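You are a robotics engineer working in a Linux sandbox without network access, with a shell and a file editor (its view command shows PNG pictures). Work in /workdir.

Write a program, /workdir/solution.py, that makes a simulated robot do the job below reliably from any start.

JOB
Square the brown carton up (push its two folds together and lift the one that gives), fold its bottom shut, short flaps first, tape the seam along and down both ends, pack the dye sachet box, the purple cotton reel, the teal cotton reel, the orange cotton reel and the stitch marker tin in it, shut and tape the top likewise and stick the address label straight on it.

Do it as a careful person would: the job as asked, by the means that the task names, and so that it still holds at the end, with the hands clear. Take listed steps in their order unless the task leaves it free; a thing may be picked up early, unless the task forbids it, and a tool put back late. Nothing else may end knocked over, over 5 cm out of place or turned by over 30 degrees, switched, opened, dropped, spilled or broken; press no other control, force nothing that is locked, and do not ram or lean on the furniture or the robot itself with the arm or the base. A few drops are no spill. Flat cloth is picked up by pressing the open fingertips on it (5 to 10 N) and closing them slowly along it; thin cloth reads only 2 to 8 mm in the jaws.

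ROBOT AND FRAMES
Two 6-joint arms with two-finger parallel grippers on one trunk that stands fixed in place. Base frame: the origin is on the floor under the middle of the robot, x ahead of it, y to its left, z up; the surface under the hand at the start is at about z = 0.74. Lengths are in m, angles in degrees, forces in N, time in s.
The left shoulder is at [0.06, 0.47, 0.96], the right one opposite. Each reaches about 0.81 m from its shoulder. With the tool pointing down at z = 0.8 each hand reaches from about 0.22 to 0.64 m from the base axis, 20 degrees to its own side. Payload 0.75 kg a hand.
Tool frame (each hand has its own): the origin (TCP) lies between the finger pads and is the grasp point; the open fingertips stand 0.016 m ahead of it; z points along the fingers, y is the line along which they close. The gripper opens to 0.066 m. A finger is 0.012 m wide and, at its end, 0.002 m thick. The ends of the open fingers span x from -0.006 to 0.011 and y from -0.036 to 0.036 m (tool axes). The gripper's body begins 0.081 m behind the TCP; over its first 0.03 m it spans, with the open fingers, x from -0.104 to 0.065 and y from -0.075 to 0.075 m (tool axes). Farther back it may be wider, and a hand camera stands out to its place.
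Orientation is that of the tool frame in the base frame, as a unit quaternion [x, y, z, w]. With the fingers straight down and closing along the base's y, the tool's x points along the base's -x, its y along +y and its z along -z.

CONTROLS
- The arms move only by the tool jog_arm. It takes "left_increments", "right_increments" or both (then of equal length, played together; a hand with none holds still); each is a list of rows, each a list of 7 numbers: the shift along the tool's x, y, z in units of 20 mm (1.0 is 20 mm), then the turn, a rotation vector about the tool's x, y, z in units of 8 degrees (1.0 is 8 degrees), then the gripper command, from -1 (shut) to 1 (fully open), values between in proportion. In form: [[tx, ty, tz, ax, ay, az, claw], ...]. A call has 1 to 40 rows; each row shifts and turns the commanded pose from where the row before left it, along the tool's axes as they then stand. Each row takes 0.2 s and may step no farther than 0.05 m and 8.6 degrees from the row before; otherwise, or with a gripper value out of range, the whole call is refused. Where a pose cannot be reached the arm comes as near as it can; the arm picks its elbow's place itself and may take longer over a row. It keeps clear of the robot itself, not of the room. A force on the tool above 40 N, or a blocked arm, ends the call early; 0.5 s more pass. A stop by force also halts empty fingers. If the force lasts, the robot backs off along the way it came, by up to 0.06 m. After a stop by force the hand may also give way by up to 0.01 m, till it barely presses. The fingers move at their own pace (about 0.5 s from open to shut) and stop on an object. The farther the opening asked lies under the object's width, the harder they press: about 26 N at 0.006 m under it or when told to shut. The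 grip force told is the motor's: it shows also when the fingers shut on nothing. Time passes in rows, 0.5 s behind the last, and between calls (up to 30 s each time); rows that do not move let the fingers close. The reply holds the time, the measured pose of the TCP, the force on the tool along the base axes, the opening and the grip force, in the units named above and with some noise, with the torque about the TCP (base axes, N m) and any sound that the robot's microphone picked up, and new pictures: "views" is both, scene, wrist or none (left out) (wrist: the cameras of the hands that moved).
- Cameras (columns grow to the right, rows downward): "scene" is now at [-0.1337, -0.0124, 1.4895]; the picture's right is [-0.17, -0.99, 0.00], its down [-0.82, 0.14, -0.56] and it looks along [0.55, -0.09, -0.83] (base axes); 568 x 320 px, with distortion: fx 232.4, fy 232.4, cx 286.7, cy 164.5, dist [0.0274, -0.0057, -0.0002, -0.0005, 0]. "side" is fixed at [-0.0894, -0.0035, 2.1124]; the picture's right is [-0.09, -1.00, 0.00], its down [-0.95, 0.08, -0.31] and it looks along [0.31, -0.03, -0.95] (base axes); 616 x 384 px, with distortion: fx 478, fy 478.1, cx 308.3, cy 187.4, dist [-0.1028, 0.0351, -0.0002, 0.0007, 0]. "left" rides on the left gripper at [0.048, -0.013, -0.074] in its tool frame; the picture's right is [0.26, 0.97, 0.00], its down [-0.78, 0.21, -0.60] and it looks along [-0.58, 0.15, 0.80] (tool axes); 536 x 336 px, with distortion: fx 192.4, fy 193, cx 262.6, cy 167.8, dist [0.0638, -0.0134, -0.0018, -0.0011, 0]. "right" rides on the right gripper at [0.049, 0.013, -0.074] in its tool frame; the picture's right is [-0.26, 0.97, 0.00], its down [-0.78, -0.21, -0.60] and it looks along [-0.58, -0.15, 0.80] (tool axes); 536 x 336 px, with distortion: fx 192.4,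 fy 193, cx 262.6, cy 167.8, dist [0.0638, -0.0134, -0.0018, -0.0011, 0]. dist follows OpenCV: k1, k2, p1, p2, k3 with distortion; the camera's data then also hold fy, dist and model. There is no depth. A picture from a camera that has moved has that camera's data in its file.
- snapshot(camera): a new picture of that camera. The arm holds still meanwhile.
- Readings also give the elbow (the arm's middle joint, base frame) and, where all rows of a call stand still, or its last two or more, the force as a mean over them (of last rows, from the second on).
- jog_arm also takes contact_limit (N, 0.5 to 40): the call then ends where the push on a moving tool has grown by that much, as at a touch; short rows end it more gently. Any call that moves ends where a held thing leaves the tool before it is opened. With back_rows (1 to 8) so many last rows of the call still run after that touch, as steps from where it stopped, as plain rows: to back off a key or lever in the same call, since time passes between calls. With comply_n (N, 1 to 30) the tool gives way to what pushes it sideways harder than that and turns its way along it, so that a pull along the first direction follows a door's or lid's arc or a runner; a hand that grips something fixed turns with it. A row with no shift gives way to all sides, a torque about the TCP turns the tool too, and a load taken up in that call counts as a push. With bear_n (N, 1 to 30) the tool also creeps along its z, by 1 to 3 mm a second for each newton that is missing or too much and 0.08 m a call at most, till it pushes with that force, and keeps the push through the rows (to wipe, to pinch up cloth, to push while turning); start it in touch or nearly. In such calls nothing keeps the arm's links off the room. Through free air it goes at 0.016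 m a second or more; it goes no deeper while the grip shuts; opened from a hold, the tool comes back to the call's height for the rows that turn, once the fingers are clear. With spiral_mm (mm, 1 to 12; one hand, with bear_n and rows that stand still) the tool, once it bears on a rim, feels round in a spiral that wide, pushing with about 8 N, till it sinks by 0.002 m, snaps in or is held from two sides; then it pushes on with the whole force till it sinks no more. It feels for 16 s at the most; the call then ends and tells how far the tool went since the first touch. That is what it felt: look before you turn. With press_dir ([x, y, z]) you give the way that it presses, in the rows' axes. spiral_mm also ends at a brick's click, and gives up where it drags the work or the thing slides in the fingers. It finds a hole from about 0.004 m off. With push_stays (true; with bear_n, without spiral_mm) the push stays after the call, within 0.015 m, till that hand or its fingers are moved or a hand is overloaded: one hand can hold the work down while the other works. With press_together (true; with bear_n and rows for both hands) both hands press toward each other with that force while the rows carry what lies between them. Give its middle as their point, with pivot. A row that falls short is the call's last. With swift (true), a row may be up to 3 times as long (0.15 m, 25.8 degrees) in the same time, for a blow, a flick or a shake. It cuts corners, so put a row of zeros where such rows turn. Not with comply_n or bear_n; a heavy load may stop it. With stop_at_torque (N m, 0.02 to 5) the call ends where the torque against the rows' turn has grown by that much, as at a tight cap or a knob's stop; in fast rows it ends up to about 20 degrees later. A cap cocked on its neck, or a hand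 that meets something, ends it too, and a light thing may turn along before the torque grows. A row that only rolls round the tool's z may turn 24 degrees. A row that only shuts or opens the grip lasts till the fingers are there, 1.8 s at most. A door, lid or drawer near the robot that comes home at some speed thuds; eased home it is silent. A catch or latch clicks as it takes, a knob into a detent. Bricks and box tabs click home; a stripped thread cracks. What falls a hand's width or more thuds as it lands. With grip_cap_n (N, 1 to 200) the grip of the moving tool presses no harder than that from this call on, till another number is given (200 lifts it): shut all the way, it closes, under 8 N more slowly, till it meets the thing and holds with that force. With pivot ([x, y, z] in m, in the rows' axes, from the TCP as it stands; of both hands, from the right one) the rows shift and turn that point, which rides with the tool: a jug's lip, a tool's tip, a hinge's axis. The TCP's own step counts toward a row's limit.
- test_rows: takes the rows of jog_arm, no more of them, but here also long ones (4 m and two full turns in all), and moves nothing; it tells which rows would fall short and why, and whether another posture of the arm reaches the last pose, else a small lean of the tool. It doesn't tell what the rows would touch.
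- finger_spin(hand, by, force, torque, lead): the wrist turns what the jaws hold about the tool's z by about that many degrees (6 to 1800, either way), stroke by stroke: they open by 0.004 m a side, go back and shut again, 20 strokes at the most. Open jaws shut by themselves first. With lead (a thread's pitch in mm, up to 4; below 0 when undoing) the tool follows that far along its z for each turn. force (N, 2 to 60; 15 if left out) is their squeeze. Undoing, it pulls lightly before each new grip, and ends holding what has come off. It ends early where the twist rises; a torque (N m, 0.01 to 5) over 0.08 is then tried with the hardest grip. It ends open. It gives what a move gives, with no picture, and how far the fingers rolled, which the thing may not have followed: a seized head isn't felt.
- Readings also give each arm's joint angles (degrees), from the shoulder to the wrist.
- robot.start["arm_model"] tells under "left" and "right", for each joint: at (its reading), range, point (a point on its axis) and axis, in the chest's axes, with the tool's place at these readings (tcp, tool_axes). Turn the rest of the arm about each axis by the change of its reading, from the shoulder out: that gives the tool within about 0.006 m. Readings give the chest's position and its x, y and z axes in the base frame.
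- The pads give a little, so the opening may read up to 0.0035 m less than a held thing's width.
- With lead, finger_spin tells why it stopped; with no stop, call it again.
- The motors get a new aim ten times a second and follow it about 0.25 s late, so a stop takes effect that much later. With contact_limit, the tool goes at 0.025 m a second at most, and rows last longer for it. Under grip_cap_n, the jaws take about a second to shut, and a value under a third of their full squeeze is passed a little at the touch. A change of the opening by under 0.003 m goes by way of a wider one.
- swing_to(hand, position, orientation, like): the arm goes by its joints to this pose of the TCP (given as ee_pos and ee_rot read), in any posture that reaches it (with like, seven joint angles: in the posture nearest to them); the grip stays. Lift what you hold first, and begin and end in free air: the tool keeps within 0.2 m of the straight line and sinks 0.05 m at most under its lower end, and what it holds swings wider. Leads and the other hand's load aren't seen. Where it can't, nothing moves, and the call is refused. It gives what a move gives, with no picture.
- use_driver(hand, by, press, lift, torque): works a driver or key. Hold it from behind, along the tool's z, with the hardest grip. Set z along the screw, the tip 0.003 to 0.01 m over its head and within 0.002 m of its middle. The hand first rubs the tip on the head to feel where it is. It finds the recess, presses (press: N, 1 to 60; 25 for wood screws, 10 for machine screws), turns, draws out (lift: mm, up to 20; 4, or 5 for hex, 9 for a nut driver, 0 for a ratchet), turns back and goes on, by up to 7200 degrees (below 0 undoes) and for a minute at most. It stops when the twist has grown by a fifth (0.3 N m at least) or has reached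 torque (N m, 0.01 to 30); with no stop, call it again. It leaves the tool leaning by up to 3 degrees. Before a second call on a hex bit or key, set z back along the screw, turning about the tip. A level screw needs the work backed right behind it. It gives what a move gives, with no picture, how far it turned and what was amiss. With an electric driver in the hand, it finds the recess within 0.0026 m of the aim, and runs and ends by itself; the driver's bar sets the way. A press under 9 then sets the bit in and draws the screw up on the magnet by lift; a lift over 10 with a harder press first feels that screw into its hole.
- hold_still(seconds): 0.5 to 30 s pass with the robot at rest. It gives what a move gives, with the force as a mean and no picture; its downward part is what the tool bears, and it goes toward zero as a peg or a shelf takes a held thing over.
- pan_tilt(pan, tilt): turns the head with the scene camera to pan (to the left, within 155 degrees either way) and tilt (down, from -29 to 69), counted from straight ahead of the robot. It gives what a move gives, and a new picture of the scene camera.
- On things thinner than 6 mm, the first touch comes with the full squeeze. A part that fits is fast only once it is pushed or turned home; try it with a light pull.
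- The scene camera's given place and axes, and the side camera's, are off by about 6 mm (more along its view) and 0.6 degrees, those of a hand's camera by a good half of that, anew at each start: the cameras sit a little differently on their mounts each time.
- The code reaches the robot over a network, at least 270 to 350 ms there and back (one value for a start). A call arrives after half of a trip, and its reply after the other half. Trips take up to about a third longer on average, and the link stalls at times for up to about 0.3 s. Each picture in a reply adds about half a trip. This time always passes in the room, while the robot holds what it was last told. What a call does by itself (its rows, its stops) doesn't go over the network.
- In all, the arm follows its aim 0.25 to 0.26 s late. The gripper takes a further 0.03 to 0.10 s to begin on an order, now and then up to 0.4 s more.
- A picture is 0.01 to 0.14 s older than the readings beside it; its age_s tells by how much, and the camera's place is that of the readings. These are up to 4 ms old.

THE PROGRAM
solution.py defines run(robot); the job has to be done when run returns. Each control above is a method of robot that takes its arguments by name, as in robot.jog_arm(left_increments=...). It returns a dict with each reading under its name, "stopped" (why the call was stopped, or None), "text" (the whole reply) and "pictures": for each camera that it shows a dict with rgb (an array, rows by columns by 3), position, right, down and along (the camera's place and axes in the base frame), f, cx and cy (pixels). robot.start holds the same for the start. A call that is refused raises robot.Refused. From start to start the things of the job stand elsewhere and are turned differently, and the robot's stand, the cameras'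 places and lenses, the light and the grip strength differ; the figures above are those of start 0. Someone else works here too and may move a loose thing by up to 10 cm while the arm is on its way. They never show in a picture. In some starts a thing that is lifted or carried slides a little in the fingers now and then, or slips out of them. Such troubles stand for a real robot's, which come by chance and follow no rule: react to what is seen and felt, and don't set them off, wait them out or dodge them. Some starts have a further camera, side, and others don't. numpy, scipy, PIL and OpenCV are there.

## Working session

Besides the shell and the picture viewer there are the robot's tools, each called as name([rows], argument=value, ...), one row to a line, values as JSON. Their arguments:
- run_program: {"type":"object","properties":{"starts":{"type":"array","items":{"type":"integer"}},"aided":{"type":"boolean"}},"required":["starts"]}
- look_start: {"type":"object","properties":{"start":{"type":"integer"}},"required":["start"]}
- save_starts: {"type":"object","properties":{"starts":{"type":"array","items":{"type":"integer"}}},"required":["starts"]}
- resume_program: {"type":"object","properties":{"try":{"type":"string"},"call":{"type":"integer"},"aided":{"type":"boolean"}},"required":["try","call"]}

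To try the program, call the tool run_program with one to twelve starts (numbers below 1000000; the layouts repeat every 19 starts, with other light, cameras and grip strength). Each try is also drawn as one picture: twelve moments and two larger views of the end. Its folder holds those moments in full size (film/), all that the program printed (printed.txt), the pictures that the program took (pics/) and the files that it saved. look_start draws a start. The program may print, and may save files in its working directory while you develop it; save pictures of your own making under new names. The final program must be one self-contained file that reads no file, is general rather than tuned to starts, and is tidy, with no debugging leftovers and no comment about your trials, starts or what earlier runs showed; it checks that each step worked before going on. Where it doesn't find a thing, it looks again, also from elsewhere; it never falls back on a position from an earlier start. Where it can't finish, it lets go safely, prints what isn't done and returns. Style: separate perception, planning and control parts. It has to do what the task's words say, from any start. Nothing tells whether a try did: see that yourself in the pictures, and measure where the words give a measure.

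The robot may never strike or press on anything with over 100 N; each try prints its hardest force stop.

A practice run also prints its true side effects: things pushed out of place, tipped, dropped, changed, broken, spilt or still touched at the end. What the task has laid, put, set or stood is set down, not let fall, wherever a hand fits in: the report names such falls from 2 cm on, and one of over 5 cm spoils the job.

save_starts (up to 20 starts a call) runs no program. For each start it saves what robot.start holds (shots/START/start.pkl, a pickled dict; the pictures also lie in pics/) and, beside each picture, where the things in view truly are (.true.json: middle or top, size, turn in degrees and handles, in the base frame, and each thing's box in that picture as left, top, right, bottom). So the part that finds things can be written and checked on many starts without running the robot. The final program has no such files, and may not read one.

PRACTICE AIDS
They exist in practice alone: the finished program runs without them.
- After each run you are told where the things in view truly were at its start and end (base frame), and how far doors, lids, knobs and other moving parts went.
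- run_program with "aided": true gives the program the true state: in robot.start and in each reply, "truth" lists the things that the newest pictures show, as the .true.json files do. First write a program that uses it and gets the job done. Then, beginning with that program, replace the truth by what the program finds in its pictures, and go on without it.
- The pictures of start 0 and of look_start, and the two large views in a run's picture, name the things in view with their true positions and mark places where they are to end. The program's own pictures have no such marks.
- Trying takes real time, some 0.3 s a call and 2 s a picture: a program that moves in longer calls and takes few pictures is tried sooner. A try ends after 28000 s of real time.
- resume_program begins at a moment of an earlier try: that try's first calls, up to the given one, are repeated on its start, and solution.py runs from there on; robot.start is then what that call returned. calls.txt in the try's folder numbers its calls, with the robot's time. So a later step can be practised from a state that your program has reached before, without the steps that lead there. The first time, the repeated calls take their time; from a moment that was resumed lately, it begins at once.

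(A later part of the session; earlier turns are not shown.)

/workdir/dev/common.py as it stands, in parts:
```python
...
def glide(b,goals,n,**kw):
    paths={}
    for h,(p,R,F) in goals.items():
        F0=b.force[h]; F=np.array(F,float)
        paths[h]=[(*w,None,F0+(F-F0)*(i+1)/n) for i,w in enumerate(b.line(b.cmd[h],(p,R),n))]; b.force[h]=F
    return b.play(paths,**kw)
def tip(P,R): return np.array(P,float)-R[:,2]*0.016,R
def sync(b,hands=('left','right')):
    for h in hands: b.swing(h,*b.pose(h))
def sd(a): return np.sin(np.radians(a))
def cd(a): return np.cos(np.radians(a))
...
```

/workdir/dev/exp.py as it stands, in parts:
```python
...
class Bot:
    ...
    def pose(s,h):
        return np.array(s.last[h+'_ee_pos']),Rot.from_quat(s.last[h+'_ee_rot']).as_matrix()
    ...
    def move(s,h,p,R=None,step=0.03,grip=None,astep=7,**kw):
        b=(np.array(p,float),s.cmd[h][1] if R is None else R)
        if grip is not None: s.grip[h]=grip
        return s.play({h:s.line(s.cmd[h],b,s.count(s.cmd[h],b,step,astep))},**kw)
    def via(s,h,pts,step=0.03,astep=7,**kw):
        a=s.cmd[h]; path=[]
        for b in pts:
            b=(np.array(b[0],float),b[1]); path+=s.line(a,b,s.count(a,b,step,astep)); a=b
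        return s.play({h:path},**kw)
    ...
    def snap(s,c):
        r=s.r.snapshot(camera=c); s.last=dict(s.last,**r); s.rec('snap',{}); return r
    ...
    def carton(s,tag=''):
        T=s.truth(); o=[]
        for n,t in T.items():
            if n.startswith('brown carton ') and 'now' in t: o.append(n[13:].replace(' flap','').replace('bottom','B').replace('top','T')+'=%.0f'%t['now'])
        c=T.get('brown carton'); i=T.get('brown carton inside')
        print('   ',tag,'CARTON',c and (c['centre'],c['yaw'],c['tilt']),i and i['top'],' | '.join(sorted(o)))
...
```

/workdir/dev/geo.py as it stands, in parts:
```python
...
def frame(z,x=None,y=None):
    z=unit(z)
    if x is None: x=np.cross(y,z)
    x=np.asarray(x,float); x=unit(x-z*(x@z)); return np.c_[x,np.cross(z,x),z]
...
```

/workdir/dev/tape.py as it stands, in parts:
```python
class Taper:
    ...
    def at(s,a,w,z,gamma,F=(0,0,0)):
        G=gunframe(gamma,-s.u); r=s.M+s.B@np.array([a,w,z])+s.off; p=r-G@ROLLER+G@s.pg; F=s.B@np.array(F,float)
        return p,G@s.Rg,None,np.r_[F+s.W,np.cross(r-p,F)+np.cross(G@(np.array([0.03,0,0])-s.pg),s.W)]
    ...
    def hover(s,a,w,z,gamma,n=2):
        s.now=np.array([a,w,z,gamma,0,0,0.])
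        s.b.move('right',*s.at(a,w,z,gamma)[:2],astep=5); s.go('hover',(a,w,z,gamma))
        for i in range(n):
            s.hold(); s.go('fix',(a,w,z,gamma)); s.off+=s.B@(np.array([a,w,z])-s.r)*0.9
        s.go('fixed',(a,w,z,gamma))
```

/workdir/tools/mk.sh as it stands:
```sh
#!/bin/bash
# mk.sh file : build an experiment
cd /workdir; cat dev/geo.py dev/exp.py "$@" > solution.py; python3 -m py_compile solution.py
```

```bash
cd /workdir && for f in e8 e9 e11 e12 e13 e16; do echo "#### $f"; cat dev/$f.py; done; python3 tools/last.py 036 | tail -30
```

```text
#### e8
def go(b):
    b.head(-10,50)
    b.snap('side'); A,C,u,v=folds(b)
    HL=lambda t:rot(v,-t)@frame(-Z,-u); HR=lambda t:rot(v,t)@frame(-Z,u)
    L=lambda d,z,t=14:corner(A-u*d+Z*(z+0.0015),HL(t))
    R=lambda d,z,t=14:corner(C+u*d+Z*(z+0.0015),HR(t))
    b.move2(L(0.015,0.06),R(0.015,0.06))
    b.move2(L(0.015,0.002),R(0.015,0.002),step=0.01)
    b.move2(L(0,.002),R(0,0.0105),step=0.004)
    b.push(left=u*12-2*Z,right=-u*12,views='scene'); show(b,'push')
    arc=lambda t,tl=14:R(-0.15*(1-np.cos(np.radians(t))),0.007+0.15*np.sin(np.radians(t)),tl)
    b.move2(L(0,.002),arc(10),step=0.005,views='scene'); show(b,'lift')
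    for f in (16,20,24):
        b.push(left=u*f-2*Z,right=-u*f,views='scene'); show(b,f)
        if ang(b)>9: break
    for t,f,tl in((20,14,14),(35,9,20),(50,6,30)):
        d=unit(u*(0.22+0.15*np.cos(np.radians(t)))+Z*0.15*np.sin(np.radians(t)))
        glide(b,dict(left=(*L(0,0.002,tl),u*f-1*Z),right=(*arc(t,tl),-d*f)),6,views='scene'); show(b,t)
    B=A+0.22*u+0.003*Z
    def hold(t,e,tl,tr,f,n,tag,gap=0):
        a=B-0.22*(np.cos(np.radians(e))*u-np.sin(np.radians(e))*Z); c=B+0.15*(np.cos(np.radians(t-e))*u+np.sin(np.radians(t-e))*Z); d=unit(c-a)
        up=lambda t:Z*0.006*np.clip((t-45)/40,0,1)
        glide(b,dict(left=(*corner(a-d*gap+up(tl),HL(tl)),d*f),right=(*corner(c+d*gap+up(tr),HR(tr)),-d*f)),n,views='scene'); show(b,tag)
    hold(75,8,50,40,4,8,'a')
    hold(100,26,75,55,3,8,'b')
    hold(130,43,90,70,3,8,'c')
    hold(115,24,75,60,2,8,'d')
    hold(98,4,55,50,1,8,'e')
    hold(85,0,50,45,0,8,'f',0.02)
    b.move2((b.cmd['left'][0]-0.03*u+Z*0.12,b.cmd['left'][1]),(b.cmd['right'][0]+0.05*u+Z*0.05,b.cmd['right'][1]),views='scene')
    b.snap('side'); b.carton()
#### e9
def tip(P,R): return np.array(P,float)-R[:,2]*0.016,R
def go(b):
    b.snap('side'); T=b.truth()
    l=np.array(T['brown carton left wall']['centre']); r=np.array(T['brown carton right wall']['centre'])
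    u=unit((r-l)*[1,1,0]); M=(l+r)/2+0.008*Z
    def hold(M,u,gap,roll,tilt,f,n,tag):
        v=np.cross(Z,u); Q=rot(-u,roll); d=(0.113+gap)*u
        glide(b,dict(left=(*tip(M-d,Q@rot(v,-tilt)@frame(-Z,-u)),u*f),right=(*tip(M+d,Q@rot(v,tilt)@frame(-Z,u)),-u*f)),n,views='scene'); show(b,tag)
    hold(M+0.04*Z,u,0.03,0,65,0,8,'pre')
    hold(M,u,0.02,0,65,0,4,'pre')
    hold(M,u,0.0,0,65,7,6,'squeeze')
    M=np.array([0.40,-0.05,0.92]); u=-Y
    hold(M,u,0,0,88,7,10,'lifted')
    hold(M,u,0,90,90,7,16,'rolled')
    M[2]=0.866
    hold(M,u,0,90,90,7,8,'down')
    hold(M,u,0,90,90,0,4,'loose')
    hold(M,u,0.04,90,90,0,4,'free')
    b.snap('side'); b.carton()
#### e11
def go(b):
    sync(b)
    M=np.array([0.386,-0.045,0.917]); u=-Y; v=X
    HS=(('left',-1),('right',1))
    g=0.75; half=0.033*(g+1)/2
    b.grip={'left':g,'right':g}
    R=rot(u,10)@DOWN
    print(R)
    def at(s,d,z): return tip(M+s*u*(0.11-d+half)+Z*(z+0.005)+v*0.01,R)
    b.move2(at(-1,-0.04,0.04),at(1,-0.04,0.04),views='scene')
    P=[(-0.03,0.04),(-0.02,0.04),(-0.01,0.04),(0,0.04),(0.01,0.038),(0.02,0.034),(0.028,0.027),(0.034,0.018),(0.038,0.008),(0.04,-0.002),(0.038,-0.012),(0.035,-0.02),(0.032,-0.027)]
    b.play({h:[at(s,*w) for w in P] for h,s in HS},views='scene'); b.carton('down')
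    b.play({h:[(*at(s,half+0.002,-0.027),gg) for gg in (0.5,0.2,-0.1,-0.4,-0.7,-1,-1,-1)] for h,s in HS},views='both'); b.carton('pinch')
    b.play({h:[(*at(s,half+0.002,-0.027),gg) for gg in (0,0.5,0.5)] for h,s in HS},views='scene'); b.carton('open')
    b.move2(at(-1,half,0.08),at(1,half,0.08),views='scene'); b.carton('up')
    b.move2(at(-1,-0.05,0.1),at(1,-0.05,0.1),views='scene'); b.carton('up')
    b.last=b.r.hold_still(seconds=10); b.snap('side'); b.carton('later')
#### e12
def go(b):
    b.grip={'left':-1,'right':-1}
    sync(b)
    HS=(('left',-1),('right',1))
    M0=np.array([0.386,-0.046,0.917]); M=np.array([0.36,-0.06,0.917])
    P0={h:b.pose(h) for h,s in HS}
    def car(h,t,dz):
        Q=rot(Z,60*t); return M0+(M-M0)*t+Q@(P0[h][0]-M0)+Z*dz,Q@P0[h][1]
    b.play({h:[car(h,0,0.012),car(h,0,0.022)]+[car(h,t,0.022) for t in np.linspace(0,1,16)]+[car(h,1,0.014),car(h,1,0.006)] for h,s in HS},views='scene'); b.carton('turned')
    b.play({h:[(*b.cmd[h],g) for g in(0,0.5,0.5)] for h,s in HS})
    b.move2(*[(b.cmd[h][0]+Z*0.06,b.cmd[h][1]) for h,s in HS],views='scene'); b.carton('up')
    i=b.truth()['brown carton inside']; M=np.array(i['top']); M[2]=0.917; u=rot(Z,i['yaw'])@X; v=np.cross(Z,u)
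    def long(s,a,r,off=0.008):
        R=rot(u,-s*-50)@frame(-Z,-s*v)
        R=frame(-Z*cd(50)+s*v*sd(50),-s*v*cd(50)-Z*sd(50))
        return tip(M-s*v*(0.076-r*sd(a)+off*cd(a))+Z*(r*cd(a)+0.006*sd(a)+0.008),R)
    b.grip={'left':1,'right':1}
    b.move2((b.cmd['left'][0]+np.array([-0.05,0.06,0.05]),rot(X,-20)@b.cmd['left'][1]),(b.cmd['right'][0]+np.array([0.02,-0.08,0.05]),rot(X,20)@b.cmd['right'][1]))
    b.move2(long(-1,0,0.11,0.05),long(1,0,0.11,0.05))
    b.move2(long(-1,0,0.058,0.03),long(1,0,0.058,0.03),views='scene'); b.carton('pre')
    def row(s,a,k=1):
        r=0.058-0.003*a/90; F=k*0.008*min(a,8+0.39*a)/r
        return (*long(s,a,r),None,F*(s*v*cd(a)-Z*sd(a)))
    for lo,hi in((0,30),(35,60),(65,90)):
        b.play({h:[row(s,a) for a in np.arange(lo,hi+1,5)] for h,s in HS},views='scene'); b.carton('long')
    b.play({h:[row(s,a,max(0,(a-45)/40)) for a in np.arange(83,10,-7)] for h,s in HS},views='scene'); b.carton('rel')
    b.move2(*[(b.cmd[h][0]+Z*0.03-s*v*0.07,b.cmd[h][1]) for h,s in HS],views='scene'); b.carton('up')
#### e13
def go(b):
    sync(b)
    M=np.array([0.361,-0.056,0.917]); u=rot(Z,-31)@X; v=np.cross(Z,u)
    b.grip={'left':1,'right':1}
    R=frame(-Z+u,-u-Z)
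    b.via('left',[(b.cmd['left'][0]+Z*0.03,b.cmd['left'][1]),tip(M-u*0.075+Z*0.095,R)])
    b.move('left',*tip(M-u*0.075+Z*0.06,R),views='both')
    glide(b,{'left':(*tip(M-u*0.075+Z*0.008,R),-Z*18)},10,views='both'); b.carton('hold')
    b.head(-20,48)
    G=rot(Z,10); c=np.array([0.471,-0.456,0.769]); beta=45
    Rg=frame([np.sin(np.radians(beta)),0,-np.cos(np.radians(beta))],[-1,0,-1]); pg=np.array([-0.055,-0.017,-0.008])
    p,R=c+G@pg,G@Rg
    b.via('right',[(p+Z*0.2,R),(p+Z*0.05,R)])
    b.move('right',p,R,step=0.01)
    b.jaw('right',-1,n=5)
    b.move('right',p+Z*0.08,step=0.01)
    b.move('right',p+Z*0.25,step=0.02,views='both'); gun(b); b.carton()
    b.Rg=Rg; c,G=truegun(b); p,R=b.pose('right'); Rg=G.T@R; pg=G.T@(p-c); print('Rg',Rg.tolist(),'pg',pg.tolist())
    def at(r,gamma):
        G=gunframe(gamma,-u); return np.array(r)-G@ROLLER+G@pg,G@Rg
    b.via('right',[at(M+u*0.16-v*0.1+Z*0.08,30),at(M+u*0.16+Z*0.03,0)],astep=5,views='both'); gun(b); b.snap('left'); b.snap('side')
#### e16
def go(b):
    sync(b,('right',)); b.head(-30,52)
    G=rot(Z,10); c=np.array([0.471,-0.456,0.769])
    beta=28
    Rg=b.Rg=frame([sd(beta),0,-cd(beta)],[1,0,1e-3]); pg=np.array([-0.055,-0.017,-0.008])
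    p,R=c+G@pg,G@Rg
    print(ik_all('right',p,R))
    b.move('right',b.cmd['right'][0]-Y*0.1)
    jmove(b,'right',p+Z*0.15,R,near=np.array([0,0,90,0,60,170]))
    b.move('right',p+Z*0.05,R)
    b.move('right',p,R,step=0.01)
    b.jaw('right',-1,n=5,views='wrist'); gun(b,'grip')
    glide(b,{'right':(p+Z*0.06,R,Z*4)},8,views='both'); gun(b,'lift')
    b.move('right',p+Z*0.3,step=0.03,views='both'); gun(b,'moved')
    c,G=truegun(b); p,R=b.pose('right'); Rg=G.T@R; pg=G.T@(p-c); print('Rg',rotvec(Rg@b.Rg.T),'pg',pg)
    M=np.array([0.360,-0.058,0.919]); u=rot(Z,-32)@X; v=np.cross(Z,u)
    def at(a,z,gamma=0,w=0):
        G=gunframe(gamma,-u); return M+u*a+v*w+Z*(z+0.014)-G@ROLLER+G@pg,G@Rg
    for w in ((0.127,-0.05,0),(0.1,0,10),(0.05,0,15),(0,0,20),(-0.05,0,30),(-0.11,0,45),(-0.127,-0.05,60)): print(ik('right',*at(*w)))
    jmove(b,'right',*at(0.1,0.05,10,-0.15),views='both'); gun(b,'hover')
    c,G=truegun(b); p,R=b.pose('right'); Rg=G.T@R; pg=G.T@(p-c); print('Rg',rotvec(Rg@b.Rg.T),'pg',pg)
    b.snap('side')
/workdir/runs/036_start15
1 swing t=155.4 r at [ 0.369  -0.2229  1.1676] e [-0.3  0.  -5.7] r [-0.5  0.9 -0.4] F [-0.7, 0.9, -0.8] o 0.0219 g 26.2
3  t=157.7 r at [ 0.504  -0.189   1.1594] e [ 1.3 -2.3 -8.6] r [-0.8  1.1 -0.3] F [-10.2, -3.6, -11.3] o 0.0219 g 25.7
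4  t=159.3 r at [ 0.5183 -0.1384  1.0677] e [ -2.5   0.6 -10.3] r [-0.5  1.3  0.1] F [0.3, 0.6, -0.7] o 0.0219 g 26.1
5  t=160.4 r at [ 0.5187 -0.1384  1.0667] e [ -2.1   0.6 -11.3] r [-0.5  1.2  0.2] F [-0.5, -0.6, 1.0] o 0.0219 g 26.6
    >> hover roller [142.5  -2.8 -51.2] gamma -0.4 g [-0.1  1. ] []
6  t=161.6 r at [ 0.5223 -0.1425  1.0674] e [ -1.4  -0.5 -11. ] r [-0.9  1.1 -0.2] F [-9.6, -4.1, -6.7] o 0.0219 g 26.9
    >> fix roller [149.4  -2.4 -50.5] gamma -0.1 g [-3.1  0.9] []
7  t=162.8 r at [ 0.524  -0.1407  1.0766] e [ -0.1  -0.8 -11. ] r [-0.8  1.2 -0.1] F [-11.4, -4.9, -7.6] o 0.0219 g 25.9
    >> fix roller [147.9  -8.1 -41.5] gamma -1.0 g [3.9 1.9] []
8  t=164.0 r at [ 0.528  -0.1358  1.0779] e [ -1.6  -1.  -11. ] r [-0.6  1.1 -0.1] F [-12.2, -6.6, -8.8] o 0.0219 g 26.5
    >> fixed roller [148.6  -1.3 -39.5] gamma -1.0 g [3.6 1.9] []
9  t=166.0 r at [ 0.5137 -0.125   1.0683] e [  3.6  -2.4 -20.6] r [-1.8  1.3 -0.1] F [17.1, 8.2, -1.0] o 0.0219 g 25.6
    >> touch roller [132.8  -5.7 -48.6] gamma -0.5 g [6.8 3. ] []
10  t=167.3 r at [ 0.5098 -0.1203  1.0679] e [ -0.3   2.3 -21. ] r [-1.5  1.6  0.2] F [15.6, 6.0, -2.1] o 0.0219 g 26.2
    >> press roller [132.7  -0.1 -51.3] gamma 1.3 g [1.4 3. ] []
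11  t=168.8 r at [ 0.5071 -0.1179  1.0671] e [ -3.    4.7 -21.8] r [-0.9  2.4  0.1] F [8.8, -1.1, -6.6] o 0.0221 g 26.1
    >> press roller [132.1  -6.3 -51.4] gamma 2.0 g [7.3 4. ] []
12  t=170.6 r at [ 0.5359 -0.1348  1.07  ] e [ -3.1   5.9 -10.3] r [-0.7  1.6  0.6] F [-10.9, -6.8, -8.5] o 0.0219 g 26.2
  TEXT heard: rip
    >> lean roller [134.5  -3.2 -43. ] gamma -7.0 g [5.1 3.2] ['heard: rip']
13  t=172.6 r at [ 0.5634 -0.1535  1.0551] e [ -2.9   4.3 -10.8] r [-0.6  1.4  0.4] F [-12.2, -5.9, -7.2] o 0.0219 g 25.9
    >> lean roller [134.1  -9.2 -44.7] gamma -17.6 g [8.8 2. ] []
14  t=174.6 r at [ 0.5879 -0.1692  1.0358] e [ -3.2   4.  -10.3] r [-0.7  1.1  0.4] F [-16.4, -4.6, -7.6] o 0.0219 g 25.8
    >> lean roller [134.8  -7.7 -48. ] gamma -27.0 g [7.8 1. ] []
15  t=176.9 r at [ 0.5893 -0.1695  1.0637] e [ -1.8   3.7 -12.4] r [-0.6  1.7  0.1] F [-17.1, -6.3, -9.6] o 0.0219 g 26.5
    >> up roller [135.9 -11.8 -19. ] gamma -27.3 g [9.6 1.1] []
```

View /workdir/start0/pics/000_scene.png

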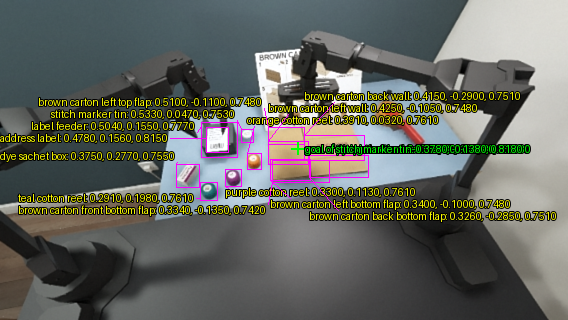

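```bash
cd /workdir && cat > dev/e19.py <<'E'
def go(b):
    T=Taper(b); r=0.014
    b.move('right',*T.at(0.16,-0.05,0.05,0)[:2],astep=5)
    T.hover(0.15,0.0,-0.04,-12)
    T.go('touch',(0.127,0,-0.04,-12,(-3,0,0)))
    T.go('up',(0.127,0,0.0,-12,(-3,0,0)))
    T.go('corner',(0.125,0,0.008,-5,(-2.5,0,-1.5)),(0.119,0,0.014,2,(-1.5,0,-2.5)),(0.11,0,0.016,10,(-1,0,-4)),views='both')
    T.go('top',(0.06,0,0.016,15,(-1.5,0,-5)),views='both'); b.carton()
    T.go('top',(0.0,0,0.016,15,(-1.5,0,-5)),views='both'); b.carton()
    b.snap('left')
    u,v,M=T.u,T.v,T.M
    R=b.pose('left')[1]
    sync(b,('left',))
    b.move('left',b.cmd['left'][0]+Z*0.05-u*0.02,step=0.01,views='both'); b.carton('left off')
    b.last=b.r.hold_still(seconds=5); b.snap('side'); b.carton('later')
E
tools/mk.sh dev/common.py dev/tape.py dev/e19.py
```

```text
(no output)
```

resume_program(try="034_start15", call=64, aided=true)

```text
start 15: the program ran to its end; ended at 189 s after 18 calls; force stops 0; side effects: yarn gun is still touched; picture: runs/037_start15/film.png
truly, at the start (base frame, m): brown carton middle [0.442, -0.045, 0.742], turned -90.0 degrees; dye sachet box middle [0.449, 0.183, 0.755], turned 10.0 degrees; brown carton inside top [0.397, -0.045, 0.818], turned -90.0 degrees; purple cotton reel middle [0.362, 0.306, 0.761], turned -159.0 degrees; teal cotton reel middle [0.337, 0.23, 0.761], turned -80.0 degrees; orange cotton reel middle [0.479, 0.308, 0.761], turned -128.0 degrees; stitch marker tin middle [0.38, 0.399, 0.753], turned 77.0 degrees; address label middle [0.562, 0.23, 0.815], turned -90.0 degrees; brown carton left bottom flap middle [0.357, -0.01, 0.748], turned to 0.0 degrees (shut 90.0, open 0.0); brown carton front bottom flap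 middle [0.353, -0.045, 0.742], turned to 0.0 degrees (shut 90.0, open 0.0); brown carton left wall middle [0.442, -0.01, 0.748], turned to 2.0 degrees (shut 90.0, open 0.0); brown carton back bottom flap middle [0.353, -0.195, 0.751], turned to 0.0 degrees (shut 90.0, open 0.0); brown carton left top flap middle [0.527, -0.01, 0.748], turned to 0.0 degrees (shut 90.0, open 0.0); brown carton back wall middle [0.442, -0.195, 0.751], turned to 178.0 degrees (shut 90.0, open 0.0); brown carton front top flap middle [0.531, -0.045, 0.742], turned to 0.0 degrees (shut 90.0, open 0.0); brown carton back top flap middle [0.531, -0.195, 0.751], turned to 0.0 degrees (shut 90.0, open 0.0)
truly, at the end (base frame, m): brown carton middle [0.319, -0.122, 0.866], turned -32.0 degrees; dye sachet box middle [0.448, 0.206, 0.755], turned 10.0 degrees; brown carton inside top [0.36, -0.057, 0.911], turned -32.0 degrees; purple cotton reel middle [0.362, 0.306, 0.761], turned -159.0 degrees; teal cotton reel middle [0.337, 0.23, 0.761], turned -80.0 degrees; orange cotton reel middle [0.479, 0.308, 0.761], turned -128.0 degrees; stitch marker tin middle [0.38, 0.399, 0.753], turned 77.0 degrees; address label middle [0.562, 0.23, 0.815], turned -90.0 degrees; brown carton left bottom flap middle [0.299, -0.02, 0.904], turned to 104.3 degrees (shut 90.0, open 0.0); red tape gun middle [0.378, -0.059, 1.081], turned -37.0 degrees; brown carton left wall middle [0.269, 0.001, 0.866], turned to 87.3 degrees (shut 90.0, open 0.0); brown carton front bottom flap middle [0.34, -0.09, 0.917], turned to 90.6 degrees (shut 90.0, open 0.0); brown carton back bottom flap middle [0.387, -0.028, 0.917], turned to 90.7 degrees (shut 90.0, open 0.0); brown carton back wall middle [0.407, 0.004,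 0.866], turned to 92.7 degrees (shut 90.0, open 0.0); brown carton left top flap middle [0.269, 0.001, 0.782], turned to 0.0 degrees (shut 90.0, open 0.0); brown carton front top flap middle [0.32, -0.121, 0.778], turned to 1.8 degrees (shut 90.0, open 0.0)
truly, parts that move: brown carton left bottom flap turns from 90 (shut) to 0 (open) degrees: 0 at the start, 0 to 104.3 on the way, 104.3 at the end; brown carton front bottom flap turns from 90 (shut) to 0 (open) degrees: 0 at the start, 0 to 90.7 on the way, 90.6 at the end; brown carton left wall turns from 90 (shut) to 0 (open) degrees: 2 at the start, 2 to 87.3 on the way, 87.3 at the end; brown carton back bottom flap turns from 90 (shut) to 0 (open) degrees: 0 at the start, 0 to 90.7 on the way, 90.7 at the end; brown carton left top flap turns from 90 (shut) to 0 (open) degrees: 0 at the start, 0 to 0 on the way, 0 at the end; brown carton back wall turns from 90 (shut) to 0 (open) degrees: 178 at the start, 92.7 to 178 on the way, 92.7 at the end; brown carton front top flap turns from 90 (shut) to 0 (open) degrees: 0 at the start, 0 to 1.8 on the way, 1.8 at the end; brown carton back top flap turns from 90 (shut) to 0 (open) degrees: 0 at the start, 0 to 0 on the way, 0 at the end
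```

```bash
cd /workdir && python3 tools/last.py - 8 100 scene,left,side
```

```text
/workdir/runs/037_start15
8  t=164.1 r at [ 0.5632 -0.1569  1.067 ] e [ -0.9  -1.  -11.3] r [-0.7  1.2 -0.1] F [-14.6, -5.7, -8.7] o 0.0219 g 26.5
    >> fixed roller [148.3   1.4 -39.8] gamma -13.2 g [2.7 1. ] []
9  t=166.1 r at [ 0.5463 -0.1439  1.0563] e [  1.7  -0.2 -22. ] r [-1.1  2.1 -0.2] F [20.0, 6.4, -1.1] o 0.0219 g 25.6
    >> touch roller [133.8   0.9 -52.7] gamma -10.9 g [1.5 2.3] []
10  t=168.7 r at [ 0.5439 -0.1413  1.1065] e [ -0.7   2.4 -11.8] r [-0.7  1.2  0.4] F [-11.4, -6.8, -10.6] o 0.0219 g 26.2
    >> up roller [133.1   3.5  -4.5] gamma -10.4 g [1.2 1.9] []
11  t=171.5 r at [ 0.4723 -0.0961  1.1248] e [  6.9  -1.9 -23. ] r [-2.2  1.4  0. ] F [14.7, 8.1, 1.8] o 0.0219 g 26.1
    >> corner roller [129.9   1.3   5.6] gamma 12.8 g [2.8 3. ] []
12  t=174.6 r at [ 0.4068 -0.0544  1.1317] e [ -1.2   4.  -15. ] r [-0.8  1.5  0.1] F [7.6, 8.4, 4.4] o 0.0219 g 25.6
  TEXT heard: rip, rip
    >> top roller [73.6  3.4 15.7] gamma 18.7 g [3. 3.] ['heard: rip, rip']
     CARTON ([0.319, -0.123, 0.866], -32.0, 90) [0.36, -0.058, 0.911] back B=91 | back wall=93 | front B=91 | left B=104 | left T=0 | left wall=87 | right B=104
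13  t=178.2 r at [ 0.3553 -0.0244  1.1297] e [ -1.8   2.2 -17. ] r [-1.3  1.2 -0. ] F [5.4, 6.0, 1.8] o 0.0219 g 26.3
  TEXT heard: rip, rip
    >> top roller [15.8  1.5 14.7] gamma 18.7 g [3. 3.] ['heard: rip, rip']
     CARTON ([0.319, -0.123, 0.866], -32.0, 90) [0.36, -0.058, 0.911] back B=91 | back wall=93 | front B=91 | left B=104 | left T=0 | left wall=87 | right B=104
15 swing t=180.1 l at [ 0.2832 -0.0118  0.9367] e [ 0.  -0.2  0.5] r [-0.  -0.1 -0. ] F [-0.8, 2.7, 8.4] o 0.0656 g 0.0
16  t=182.1 l at [0.2664 0.001  0.9729] e [  0.2   2.  -13.3] r [1.5 0.5 0.1] F [1.0, -1.3, -6.2] o 0.0659 g 0.1
    left off CARTON ([0.319, -0.122, 0.866], -32.0, 90) [0.36, -0.057, 0.911] back B=91 | back wall=93 | front B=91 | left B=104 | left T=0 | left wall=87 | right B=104
    later CARTON ([0.319, -0.122, 0.866], -32.0, 90) [0.36, -0.057, 0.911] back B=91 | back wall=93 | front B=91 | front T=2 | left B=104 | left T=0 | left wall=87
```

View /workdir/view/a.png

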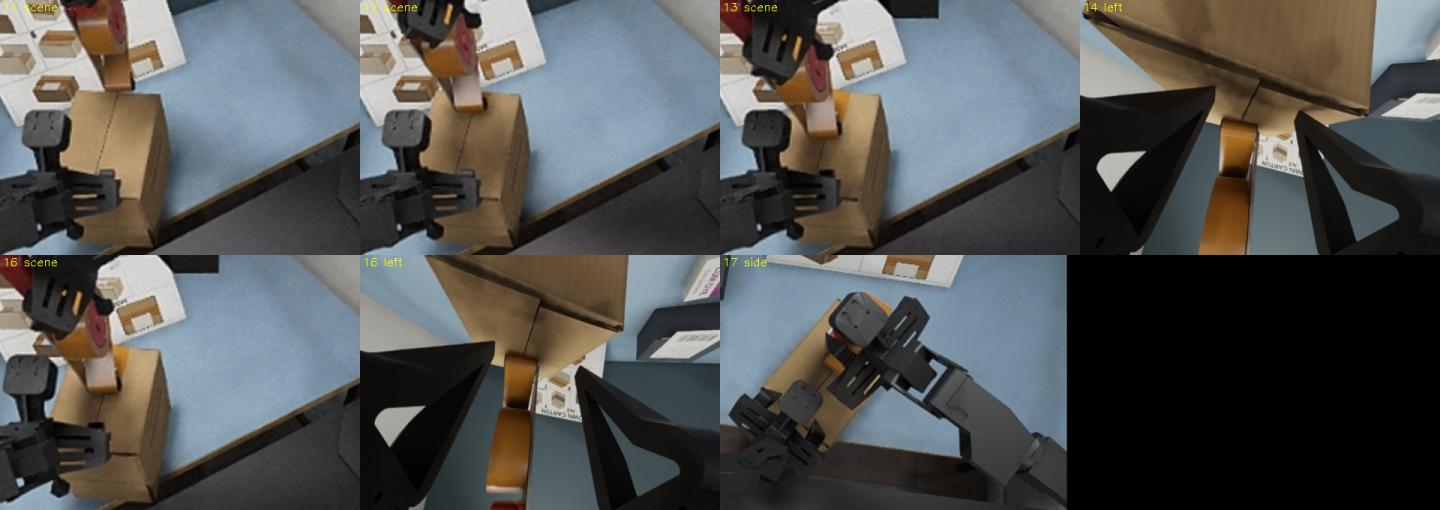

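```bash
cd /workdir && ls runs/037_start15 runs/037_start15/film | head -60; cat runs/037_start15/calls.txt | tail -22 | cut -c1-150
```

```text
runs/037_start15:
calls.txt
film
film.png
log.pkl
log.txt
pics
printed.txt
solution.py

runs/037_start15/film:
00_154s.png
01_162s.png
02_162s.png
03_171s.png
04_171s.png
05_175s.png
06_175s.png
07_178s.png
08_178s.png
09_182s.png
10_182s.png
11_189s.png
61 141.7 s jog_arm
62 144.5 s jog_arm
63 153.5 s jog_arm
64 154.2 s snapshot
65 155.4 s swing_to
66 155.7 s snapshot
67 157.7 s jog_arm
68 159.4 s jog_arm
69 160.4 s jog_arm
70 161.7 s jog_arm
71 162.9 s jog_arm
72 164.1 s jog_arm
73 166.1 s jog_arm
74 168.7 s jog_arm
75 171.5 s jog_arm
76 174.6 s jog_arm
77 178.2 s jog_arm
78 178.8 s snapshot
79 180.1 s swing_to
80 182.1 s jog_arm
81 188.3 s hold_still
82 188.6 s snapshot
```

View /workdir/runs/037_start15/film.png

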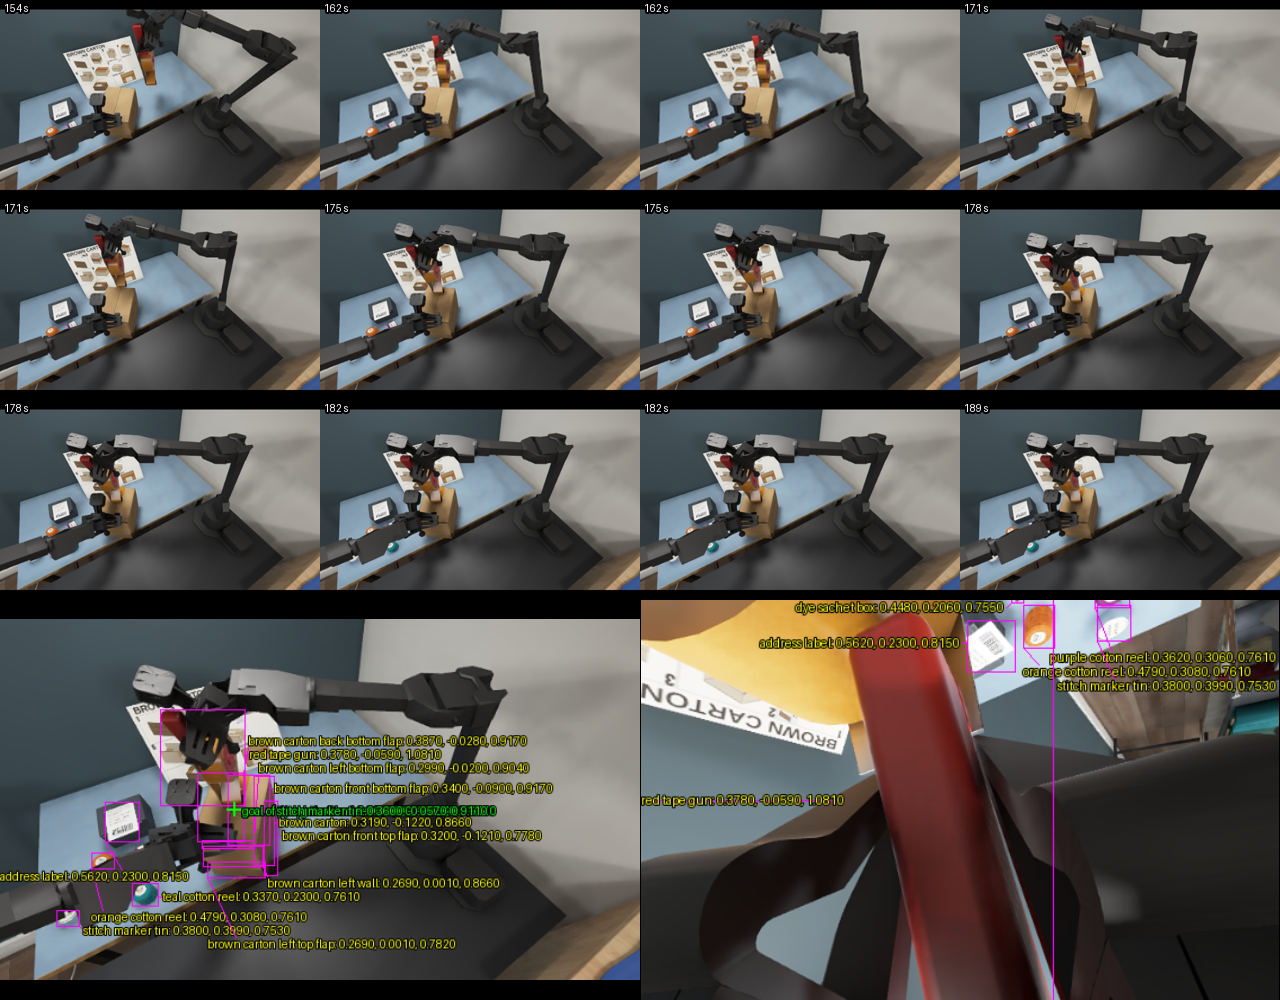

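```bash
cd /workdir && cat > dev/e20.py <<'E'
def go(b):
    T=Taper(b); r=0.014; u,v,M=T.u,T.v,T.M
    b.move('right',*T.at(0.16,-0.05,0.05,0)[:2],astep=5)
    T.hover(0.15,0.0,-0.04,-12)
    T.go('touch',(0.130,0,-0.04,-12,(-6,0,0)))
    T.go('up',(0.130,0,-0.02,-12,(-6,0,0)))
    T.go('up',(0.130,0,0.0,-12,(-5,0,0)))
    T.go('corner',(0.128,0,0.008,-10,(-3.5,0,-1.5)),(0.121,0,0.014,-5,(-2.5,0,-2.5)),(0.11,0,0.016,0,(-1.5,0,-4)),views='both')
    T.go('top',(0.0,0,0.016,15,(-1.5,0,-5)),views='both'); b.carton()
    sync(b,('left',))
    R=frame(-Z*cd(50)-v*sd(50),v*cd(50)-Z*sd(50))
    b.move('left',b.cmd['left'][0]+Z*0.05-u*0.02,step=0.01)
    b.via('left',[tip(M+v*0.09-u*0.03+Z*0.05,R),tip(M+v*0.06-u*0.01+Z*0.03,R)])
    glide(b,{'left':(*tip(M+v*0.06-u*0.01+Z*0.008,R),-Z*15)},6,views='both'); b.carton('hold')
    T.go('top',(-0.105,0,0.016,35,(-1.5,0,-5)),views='both'); b.carton()
    T.go('corner',(-0.118,0,0.012,45,(0,0,-4)),(-0.125,0,0.0,55,(3,0,-3)),(-0.125,0,-0.01,60,(5,0,-1.5)),views='both'); b.carton()
    T.go('down',(-0.125,0,-0.03,65,(6,0,-1.5)),views='both'); b.carton()
    T.go('down',(-0.125,0,-0.05,65,(6,0,-1.5)),views='both'); b.carton()
E
tools/mk.sh dev/common.py dev/tape.py dev/e20.py
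```

```text
(no output)
```

resume_program(try="034_start15", call=64, aided=true)

```text
start 15: the program ran to its end; ended at 200 s after 21 calls; force stops 0; side effects: yarn carton back bottom is still touched; yarn gun is still touched; yarn gun does not stay where it was left; picture: runs/038_start15/film.png
truly, at the start (base frame, m): brown carton middle [0.442, -0.045, 0.742], turned -90.0 degrees; dye sachet box middle [0.449, 0.183, 0.755], turned 10.0 degrees; brown carton inside top [0.397, -0.045, 0.818], turned -90.0 degrees; purple cotton reel middle [0.362, 0.306, 0.761], turned -159.0 degrees; teal cotton reel middle [0.337, 0.23, 0.761], turned -80.0 degrees; orange cotton reel middle [0.479, 0.308, 0.761], turned -128.0 degrees; stitch marker tin middle [0.38, 0.399, 0.753], turned 77.0 degrees; address label middle [0.562, 0.23, 0.815], turned -90.0 degrees; brown carton left bottom flap middle [0.357, -0.01, 0.748], turned to 0.0 degrees (shut 90.0, open 0.0); brown carton front bottom flap middle [0.353, -0.045, 0.742], turned to 0.0 degrees (shut 90.0, open 0.0); brown carton left wall middle [0.442, -0.01, 0.748], turned to 2.0 degrees (shut 90.0, open 0.0); brown carton back bottom flap middle [0.353, -0.195, 0.751], turned to 0.0 degrees (shut 90.0, open 0.0); brown carton left top flap middle [0.527, -0.01, 0.748], turned to 0.0 degrees (shut 90.0, open 0.0); brown carton back wall middle [0.442, -0.195, 0.751], turned to 178.0 degrees (shut 90.0, open 0.0); brown carton front top flap middle [0.531, -0.045, 0.742], turned to 0.0 degrees (shut 90.0, open 0.0); brown carton back top flap middle [0.531, -0.195, 0.751], turned to 0.0 degrees (shut 90.0, open 0.0)
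truly, at the end (base frame, m): brown carton middle [0.314, -0.121, 0.866], turned -34.0 degrees; dye sachet box middle [0.448, 0.206, 0.755], turned 10.0 degrees; brown carton inside top [0.357, -0.058, 0.911], turned -34.0 degrees; purple cotton reel middle [0.362, 0.306, 0.761], turned -159.0 degrees; teal cotton reel middle [0.337, 0.23, 0.761], turned -80.0 degrees; orange cotton reel middle [0.479, 0.308, 0.761], turned -128.0 degrees; stitch marker tin middle [0.38, 0.399, 0.753], turned 77.0 degrees; address label middle [0.562, 0.23, 0.815], turned -90.0 degrees; brown carton back bottom flap middle [0.384, -0.03, 0.917], turned to 90.7 degrees (shut 90.0, open 0.0); brown carton back wall middle [0.406, 0.002, 0.866], turned to 92.6 degrees (shut 90.0, open 0.0); red tape gun middle [0.173, 0.058, 0.972], turned -33.0 degrees; brown carton left bottom flap middle [0.297, -0.019, 0.904], turned to 104.3 degrees (shut 90.0, open 0.0); brown carton front bottom flap middle [0.335, -0.09, 0.917], turned to 90.5 degrees (shut 90.0, open 0.0); brown carton right bottom flap middle [0.423, -0.1, 0.904], turned to 104.4 degrees (shut 90.0, open 0.0); brown carton left wall middle [0.267, 0.003, 0.866], turned to 87.4 degrees (shut 90.0, open 0.0); brown carton right wall middle [0.452, -0.122, 0.866], turned to 87.4 degrees (shut 90.0, open 0.0)
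truly, parts that move: brown carton left bottom flap turns from 90 (shut) to 0 (open) degrees: 0 at the start, 0 to 104.3 on the way, 104.3 at the end; brown carton front bottom flap turns from 90 (shut) to 0 (open) degrees: 0 at the start, 0 to 90.7 on the way, 90.5 at the end; brown carton left wall turns from 90 (shut) to 0 (open) degrees: 2 at the start, 2 to 87.4 on the way, 87.4 at the end; brown carton back bottom flap turns from 90 (shut) to 0 (open) degrees: 0 at the start, 0 to 90.7 on the way, 90.7 at the end; brown carton left top flap turns from 90 (shut) to 0 (open) degrees: 0 at the start, 0 to 0 on the way, 0 at the end; brown carton back wall turns from 90 (shut) to 0 (open) degrees: 178 at the start, 92.6 to 178 on the way, 92.6 at the end; brown carton front top flap turns from 90 (shut) to 0 (open) degrees: 0 at the start, 0 to 0 on the way, 0 at the end; brown carton back top flap turns from 90 (shut) to 0 (open) degrees: 0 at the start, 0 to 0 on the way, 0 at the end
```

```bash
cd /workdir && python3 tools/last.py - 8 100 scene,left,side; tail -3 runs/038*/calls.txt
```

```text
/workdir/runs/038_start15
8  t=164.1 r at [ 0.5594 -0.1646  1.0572] e [  1.3  -0.6 -22.1] r [-1.   2.   0.2] F [17.3, 6.5, -1.5] o 0.0219 g 25.4
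    >> fixed roller [149.   -1.2 -49.4] gamma -12.9 g [-3.8  1.8] []
9  t=165.9 r at [ 0.5378 -0.1472  1.0581] e [ -3.4   6.2 -21.2] r [-0.6  2.8  0.2] F [16.2, 3.5, -5.0] o 0.0221 g 25.9
    >> touch roller [133.3  -3.4 -54.2] gamma -9.0 g [-0.6  2. ] []
10  t=167.7 r at [ 0.5371 -0.146   1.0791] e [ -4.1   7.4 -20.2] r [-0.9  2.7  0.3] F [4.7, 0.0, -10.2] o 0.0221 g 26.5
    >> up roller [132.8  -3.7 -33.1] gamma -9.0 g [0.3 2. ] []
11  t=169.5 r at [ 0.5364 -0.1451  1.1014] e [ -4.8   8.3 -17.9] r [-0.5  2.2  0.9] F [-1.4, -3.5, -9.2] o 0.0221 g 25.8
    >> up roller [132.3  -0.6 -11.2] gamma -9.0 g [-1.5  2. ] []
12  t=172.0 r at [ 0.4947 -0.1216  1.1227] e [  5.3  -0.6 -23.9] r [-2.2  1.8  0.1] F [16.0, 6.2, 1.2] o 0.0219 g 25.9
    >> corner roller [130.3  -9.6   2.6] gamma 4.2 g [1.8 3. ] []
13  t=177.6 r at [ 0.345  -0.0301  1.1321] e [ -6.    4.4 -16.3] r [-0.8  2.6 -0.6] F [1.5, -0.1, -2.4] o 0.0216 g 25.6
  TEXT heard: rip, rip
    >> top roller [ 2.4 -3.1 15.6] gamma 16.7 g [0.3 1. ] ['heard: rip, rip']
     CARTON ([0.319, -0.123, 0.866], -32.0, 90) [0.36, -0.058, 0.911] back B=91 | back wall=93 | front B=91 | left B=104 | left T=0 | left wall=87 | right B=104
14 swing t=179.0 l at [ 0.2831 -0.0117  0.9367] e [ 0.  -0.1  0.5] r [-0.  -0.1 -0. ] F [-1.7, 2.0, 8.2] o 0.0656 g 0.0
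15  t=181.0 l at [0.2661 0.0012 0.9731] e [ -0.    2.2 -13.1] r [1.7 0.4 0.2] F [2.0, -1.9, -5.7] o 0.0659 g 0.0
16  t=184.8 l at [0.3852 0.0094 0.9479] e [ -4.6   0.8 -10.9] r [1.1 0.7 0. ] F [-9.3, 7.1, 0.1] o 0.0659 g 0.0
17  t=186.9 l at [0.3869 0.0058 0.9332] e [-2.9 -2.8 -3.6] r [-1.  -0.5 -1.3] F [5.0, -2.1, 22.3] o 0.0659 g 0.1
    hold CARTON ([0.314, -0.121, 0.866], -34.0, 90) [0.357, -0.058, 0.911] back B=91 | back wall=93 | front B=91 | left B=104 | left wall=87 | right B=104 | right wall=87
18  t=192.2 r at [0.1954 0.0595 1.1104] e [ -8.7   2.2 -19. ] r [ 0.1  2.5 -0.6] F [0.2, -12.6, -8.0] o 0.0216 g 26.3
  TEXT heard: snap
    >> top roller [-121.     0.9   11.9] gamma 31.4 g [-1.7 -2. ] ['heard: snap']
     CARTON ([0.314, -0.121, 0.866], -34.0, 90) [0.357, -0.058, 0.911] back B=91 | back wall=93 | front B=91 | left B=104 | left wall=87 | right B=104 | right wall=87
19  t=195.4 r at [0.141  0.1021 1.0351] e [ 12.8  -2.6 -13.9] r [-1.4  0.5 -1.5] F [3.3, -13.6, -4.3] o 0.0216 g 25.9
    >> corner roller [-124.4    9.4  -15.5] gamma 54.9 g [-1.2 -4. ] []
     CARTON ([0.314, -0.121, 0.866], -34.0, 90) [0.357, -0.058, 0.911] back B=91 | back wall=93 | front B=91 | left B=104 | left wall=87 | right B=104 | right wall=87
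20  t=197.4 r at [0.1334 0.1077 1.0024] e [ 14.3  -2.7 -12.4] r [-1.2  0.2 -1.6] F [1.6, -9.1, -2.0] o 0.0219 g 25.8
    >> down roller [-126.     8.6  -37.2] gamma 58.9 g [-2.9 -6. ] []
     CARTON ([0.314, -0.121, 0.866], -34.0, 90) [0.357, -0.058, 0.911] back B=91 | back wall=93 | front B=90 | left B=104 | left wall=87 | right B=104 | right wall=87
21  t=199.5 r at [0.1333 0.1062 0.9809] e [ 14.2  -4.2 -13.9] r [-1.7  0.  -1.3] F [-1.2, 1.6, 0.3] o 0.0219 g 26.4
    >> down roller [-125.2    4.4  -58.7] gamma 59.1 g [-5.2 -7. ] []
     CARTON ([0.314, -0.121, 0.866], -34.0, 90) [0.357, -0.058, 0.911] back B=91 | back wall=93 | front B=90 | left B=104 | left wall=87 | right B=104 | right wall=87
83 195.4 s jog_arm
84 197.4 s jog_arm
85 199.5 s jog_arm
```

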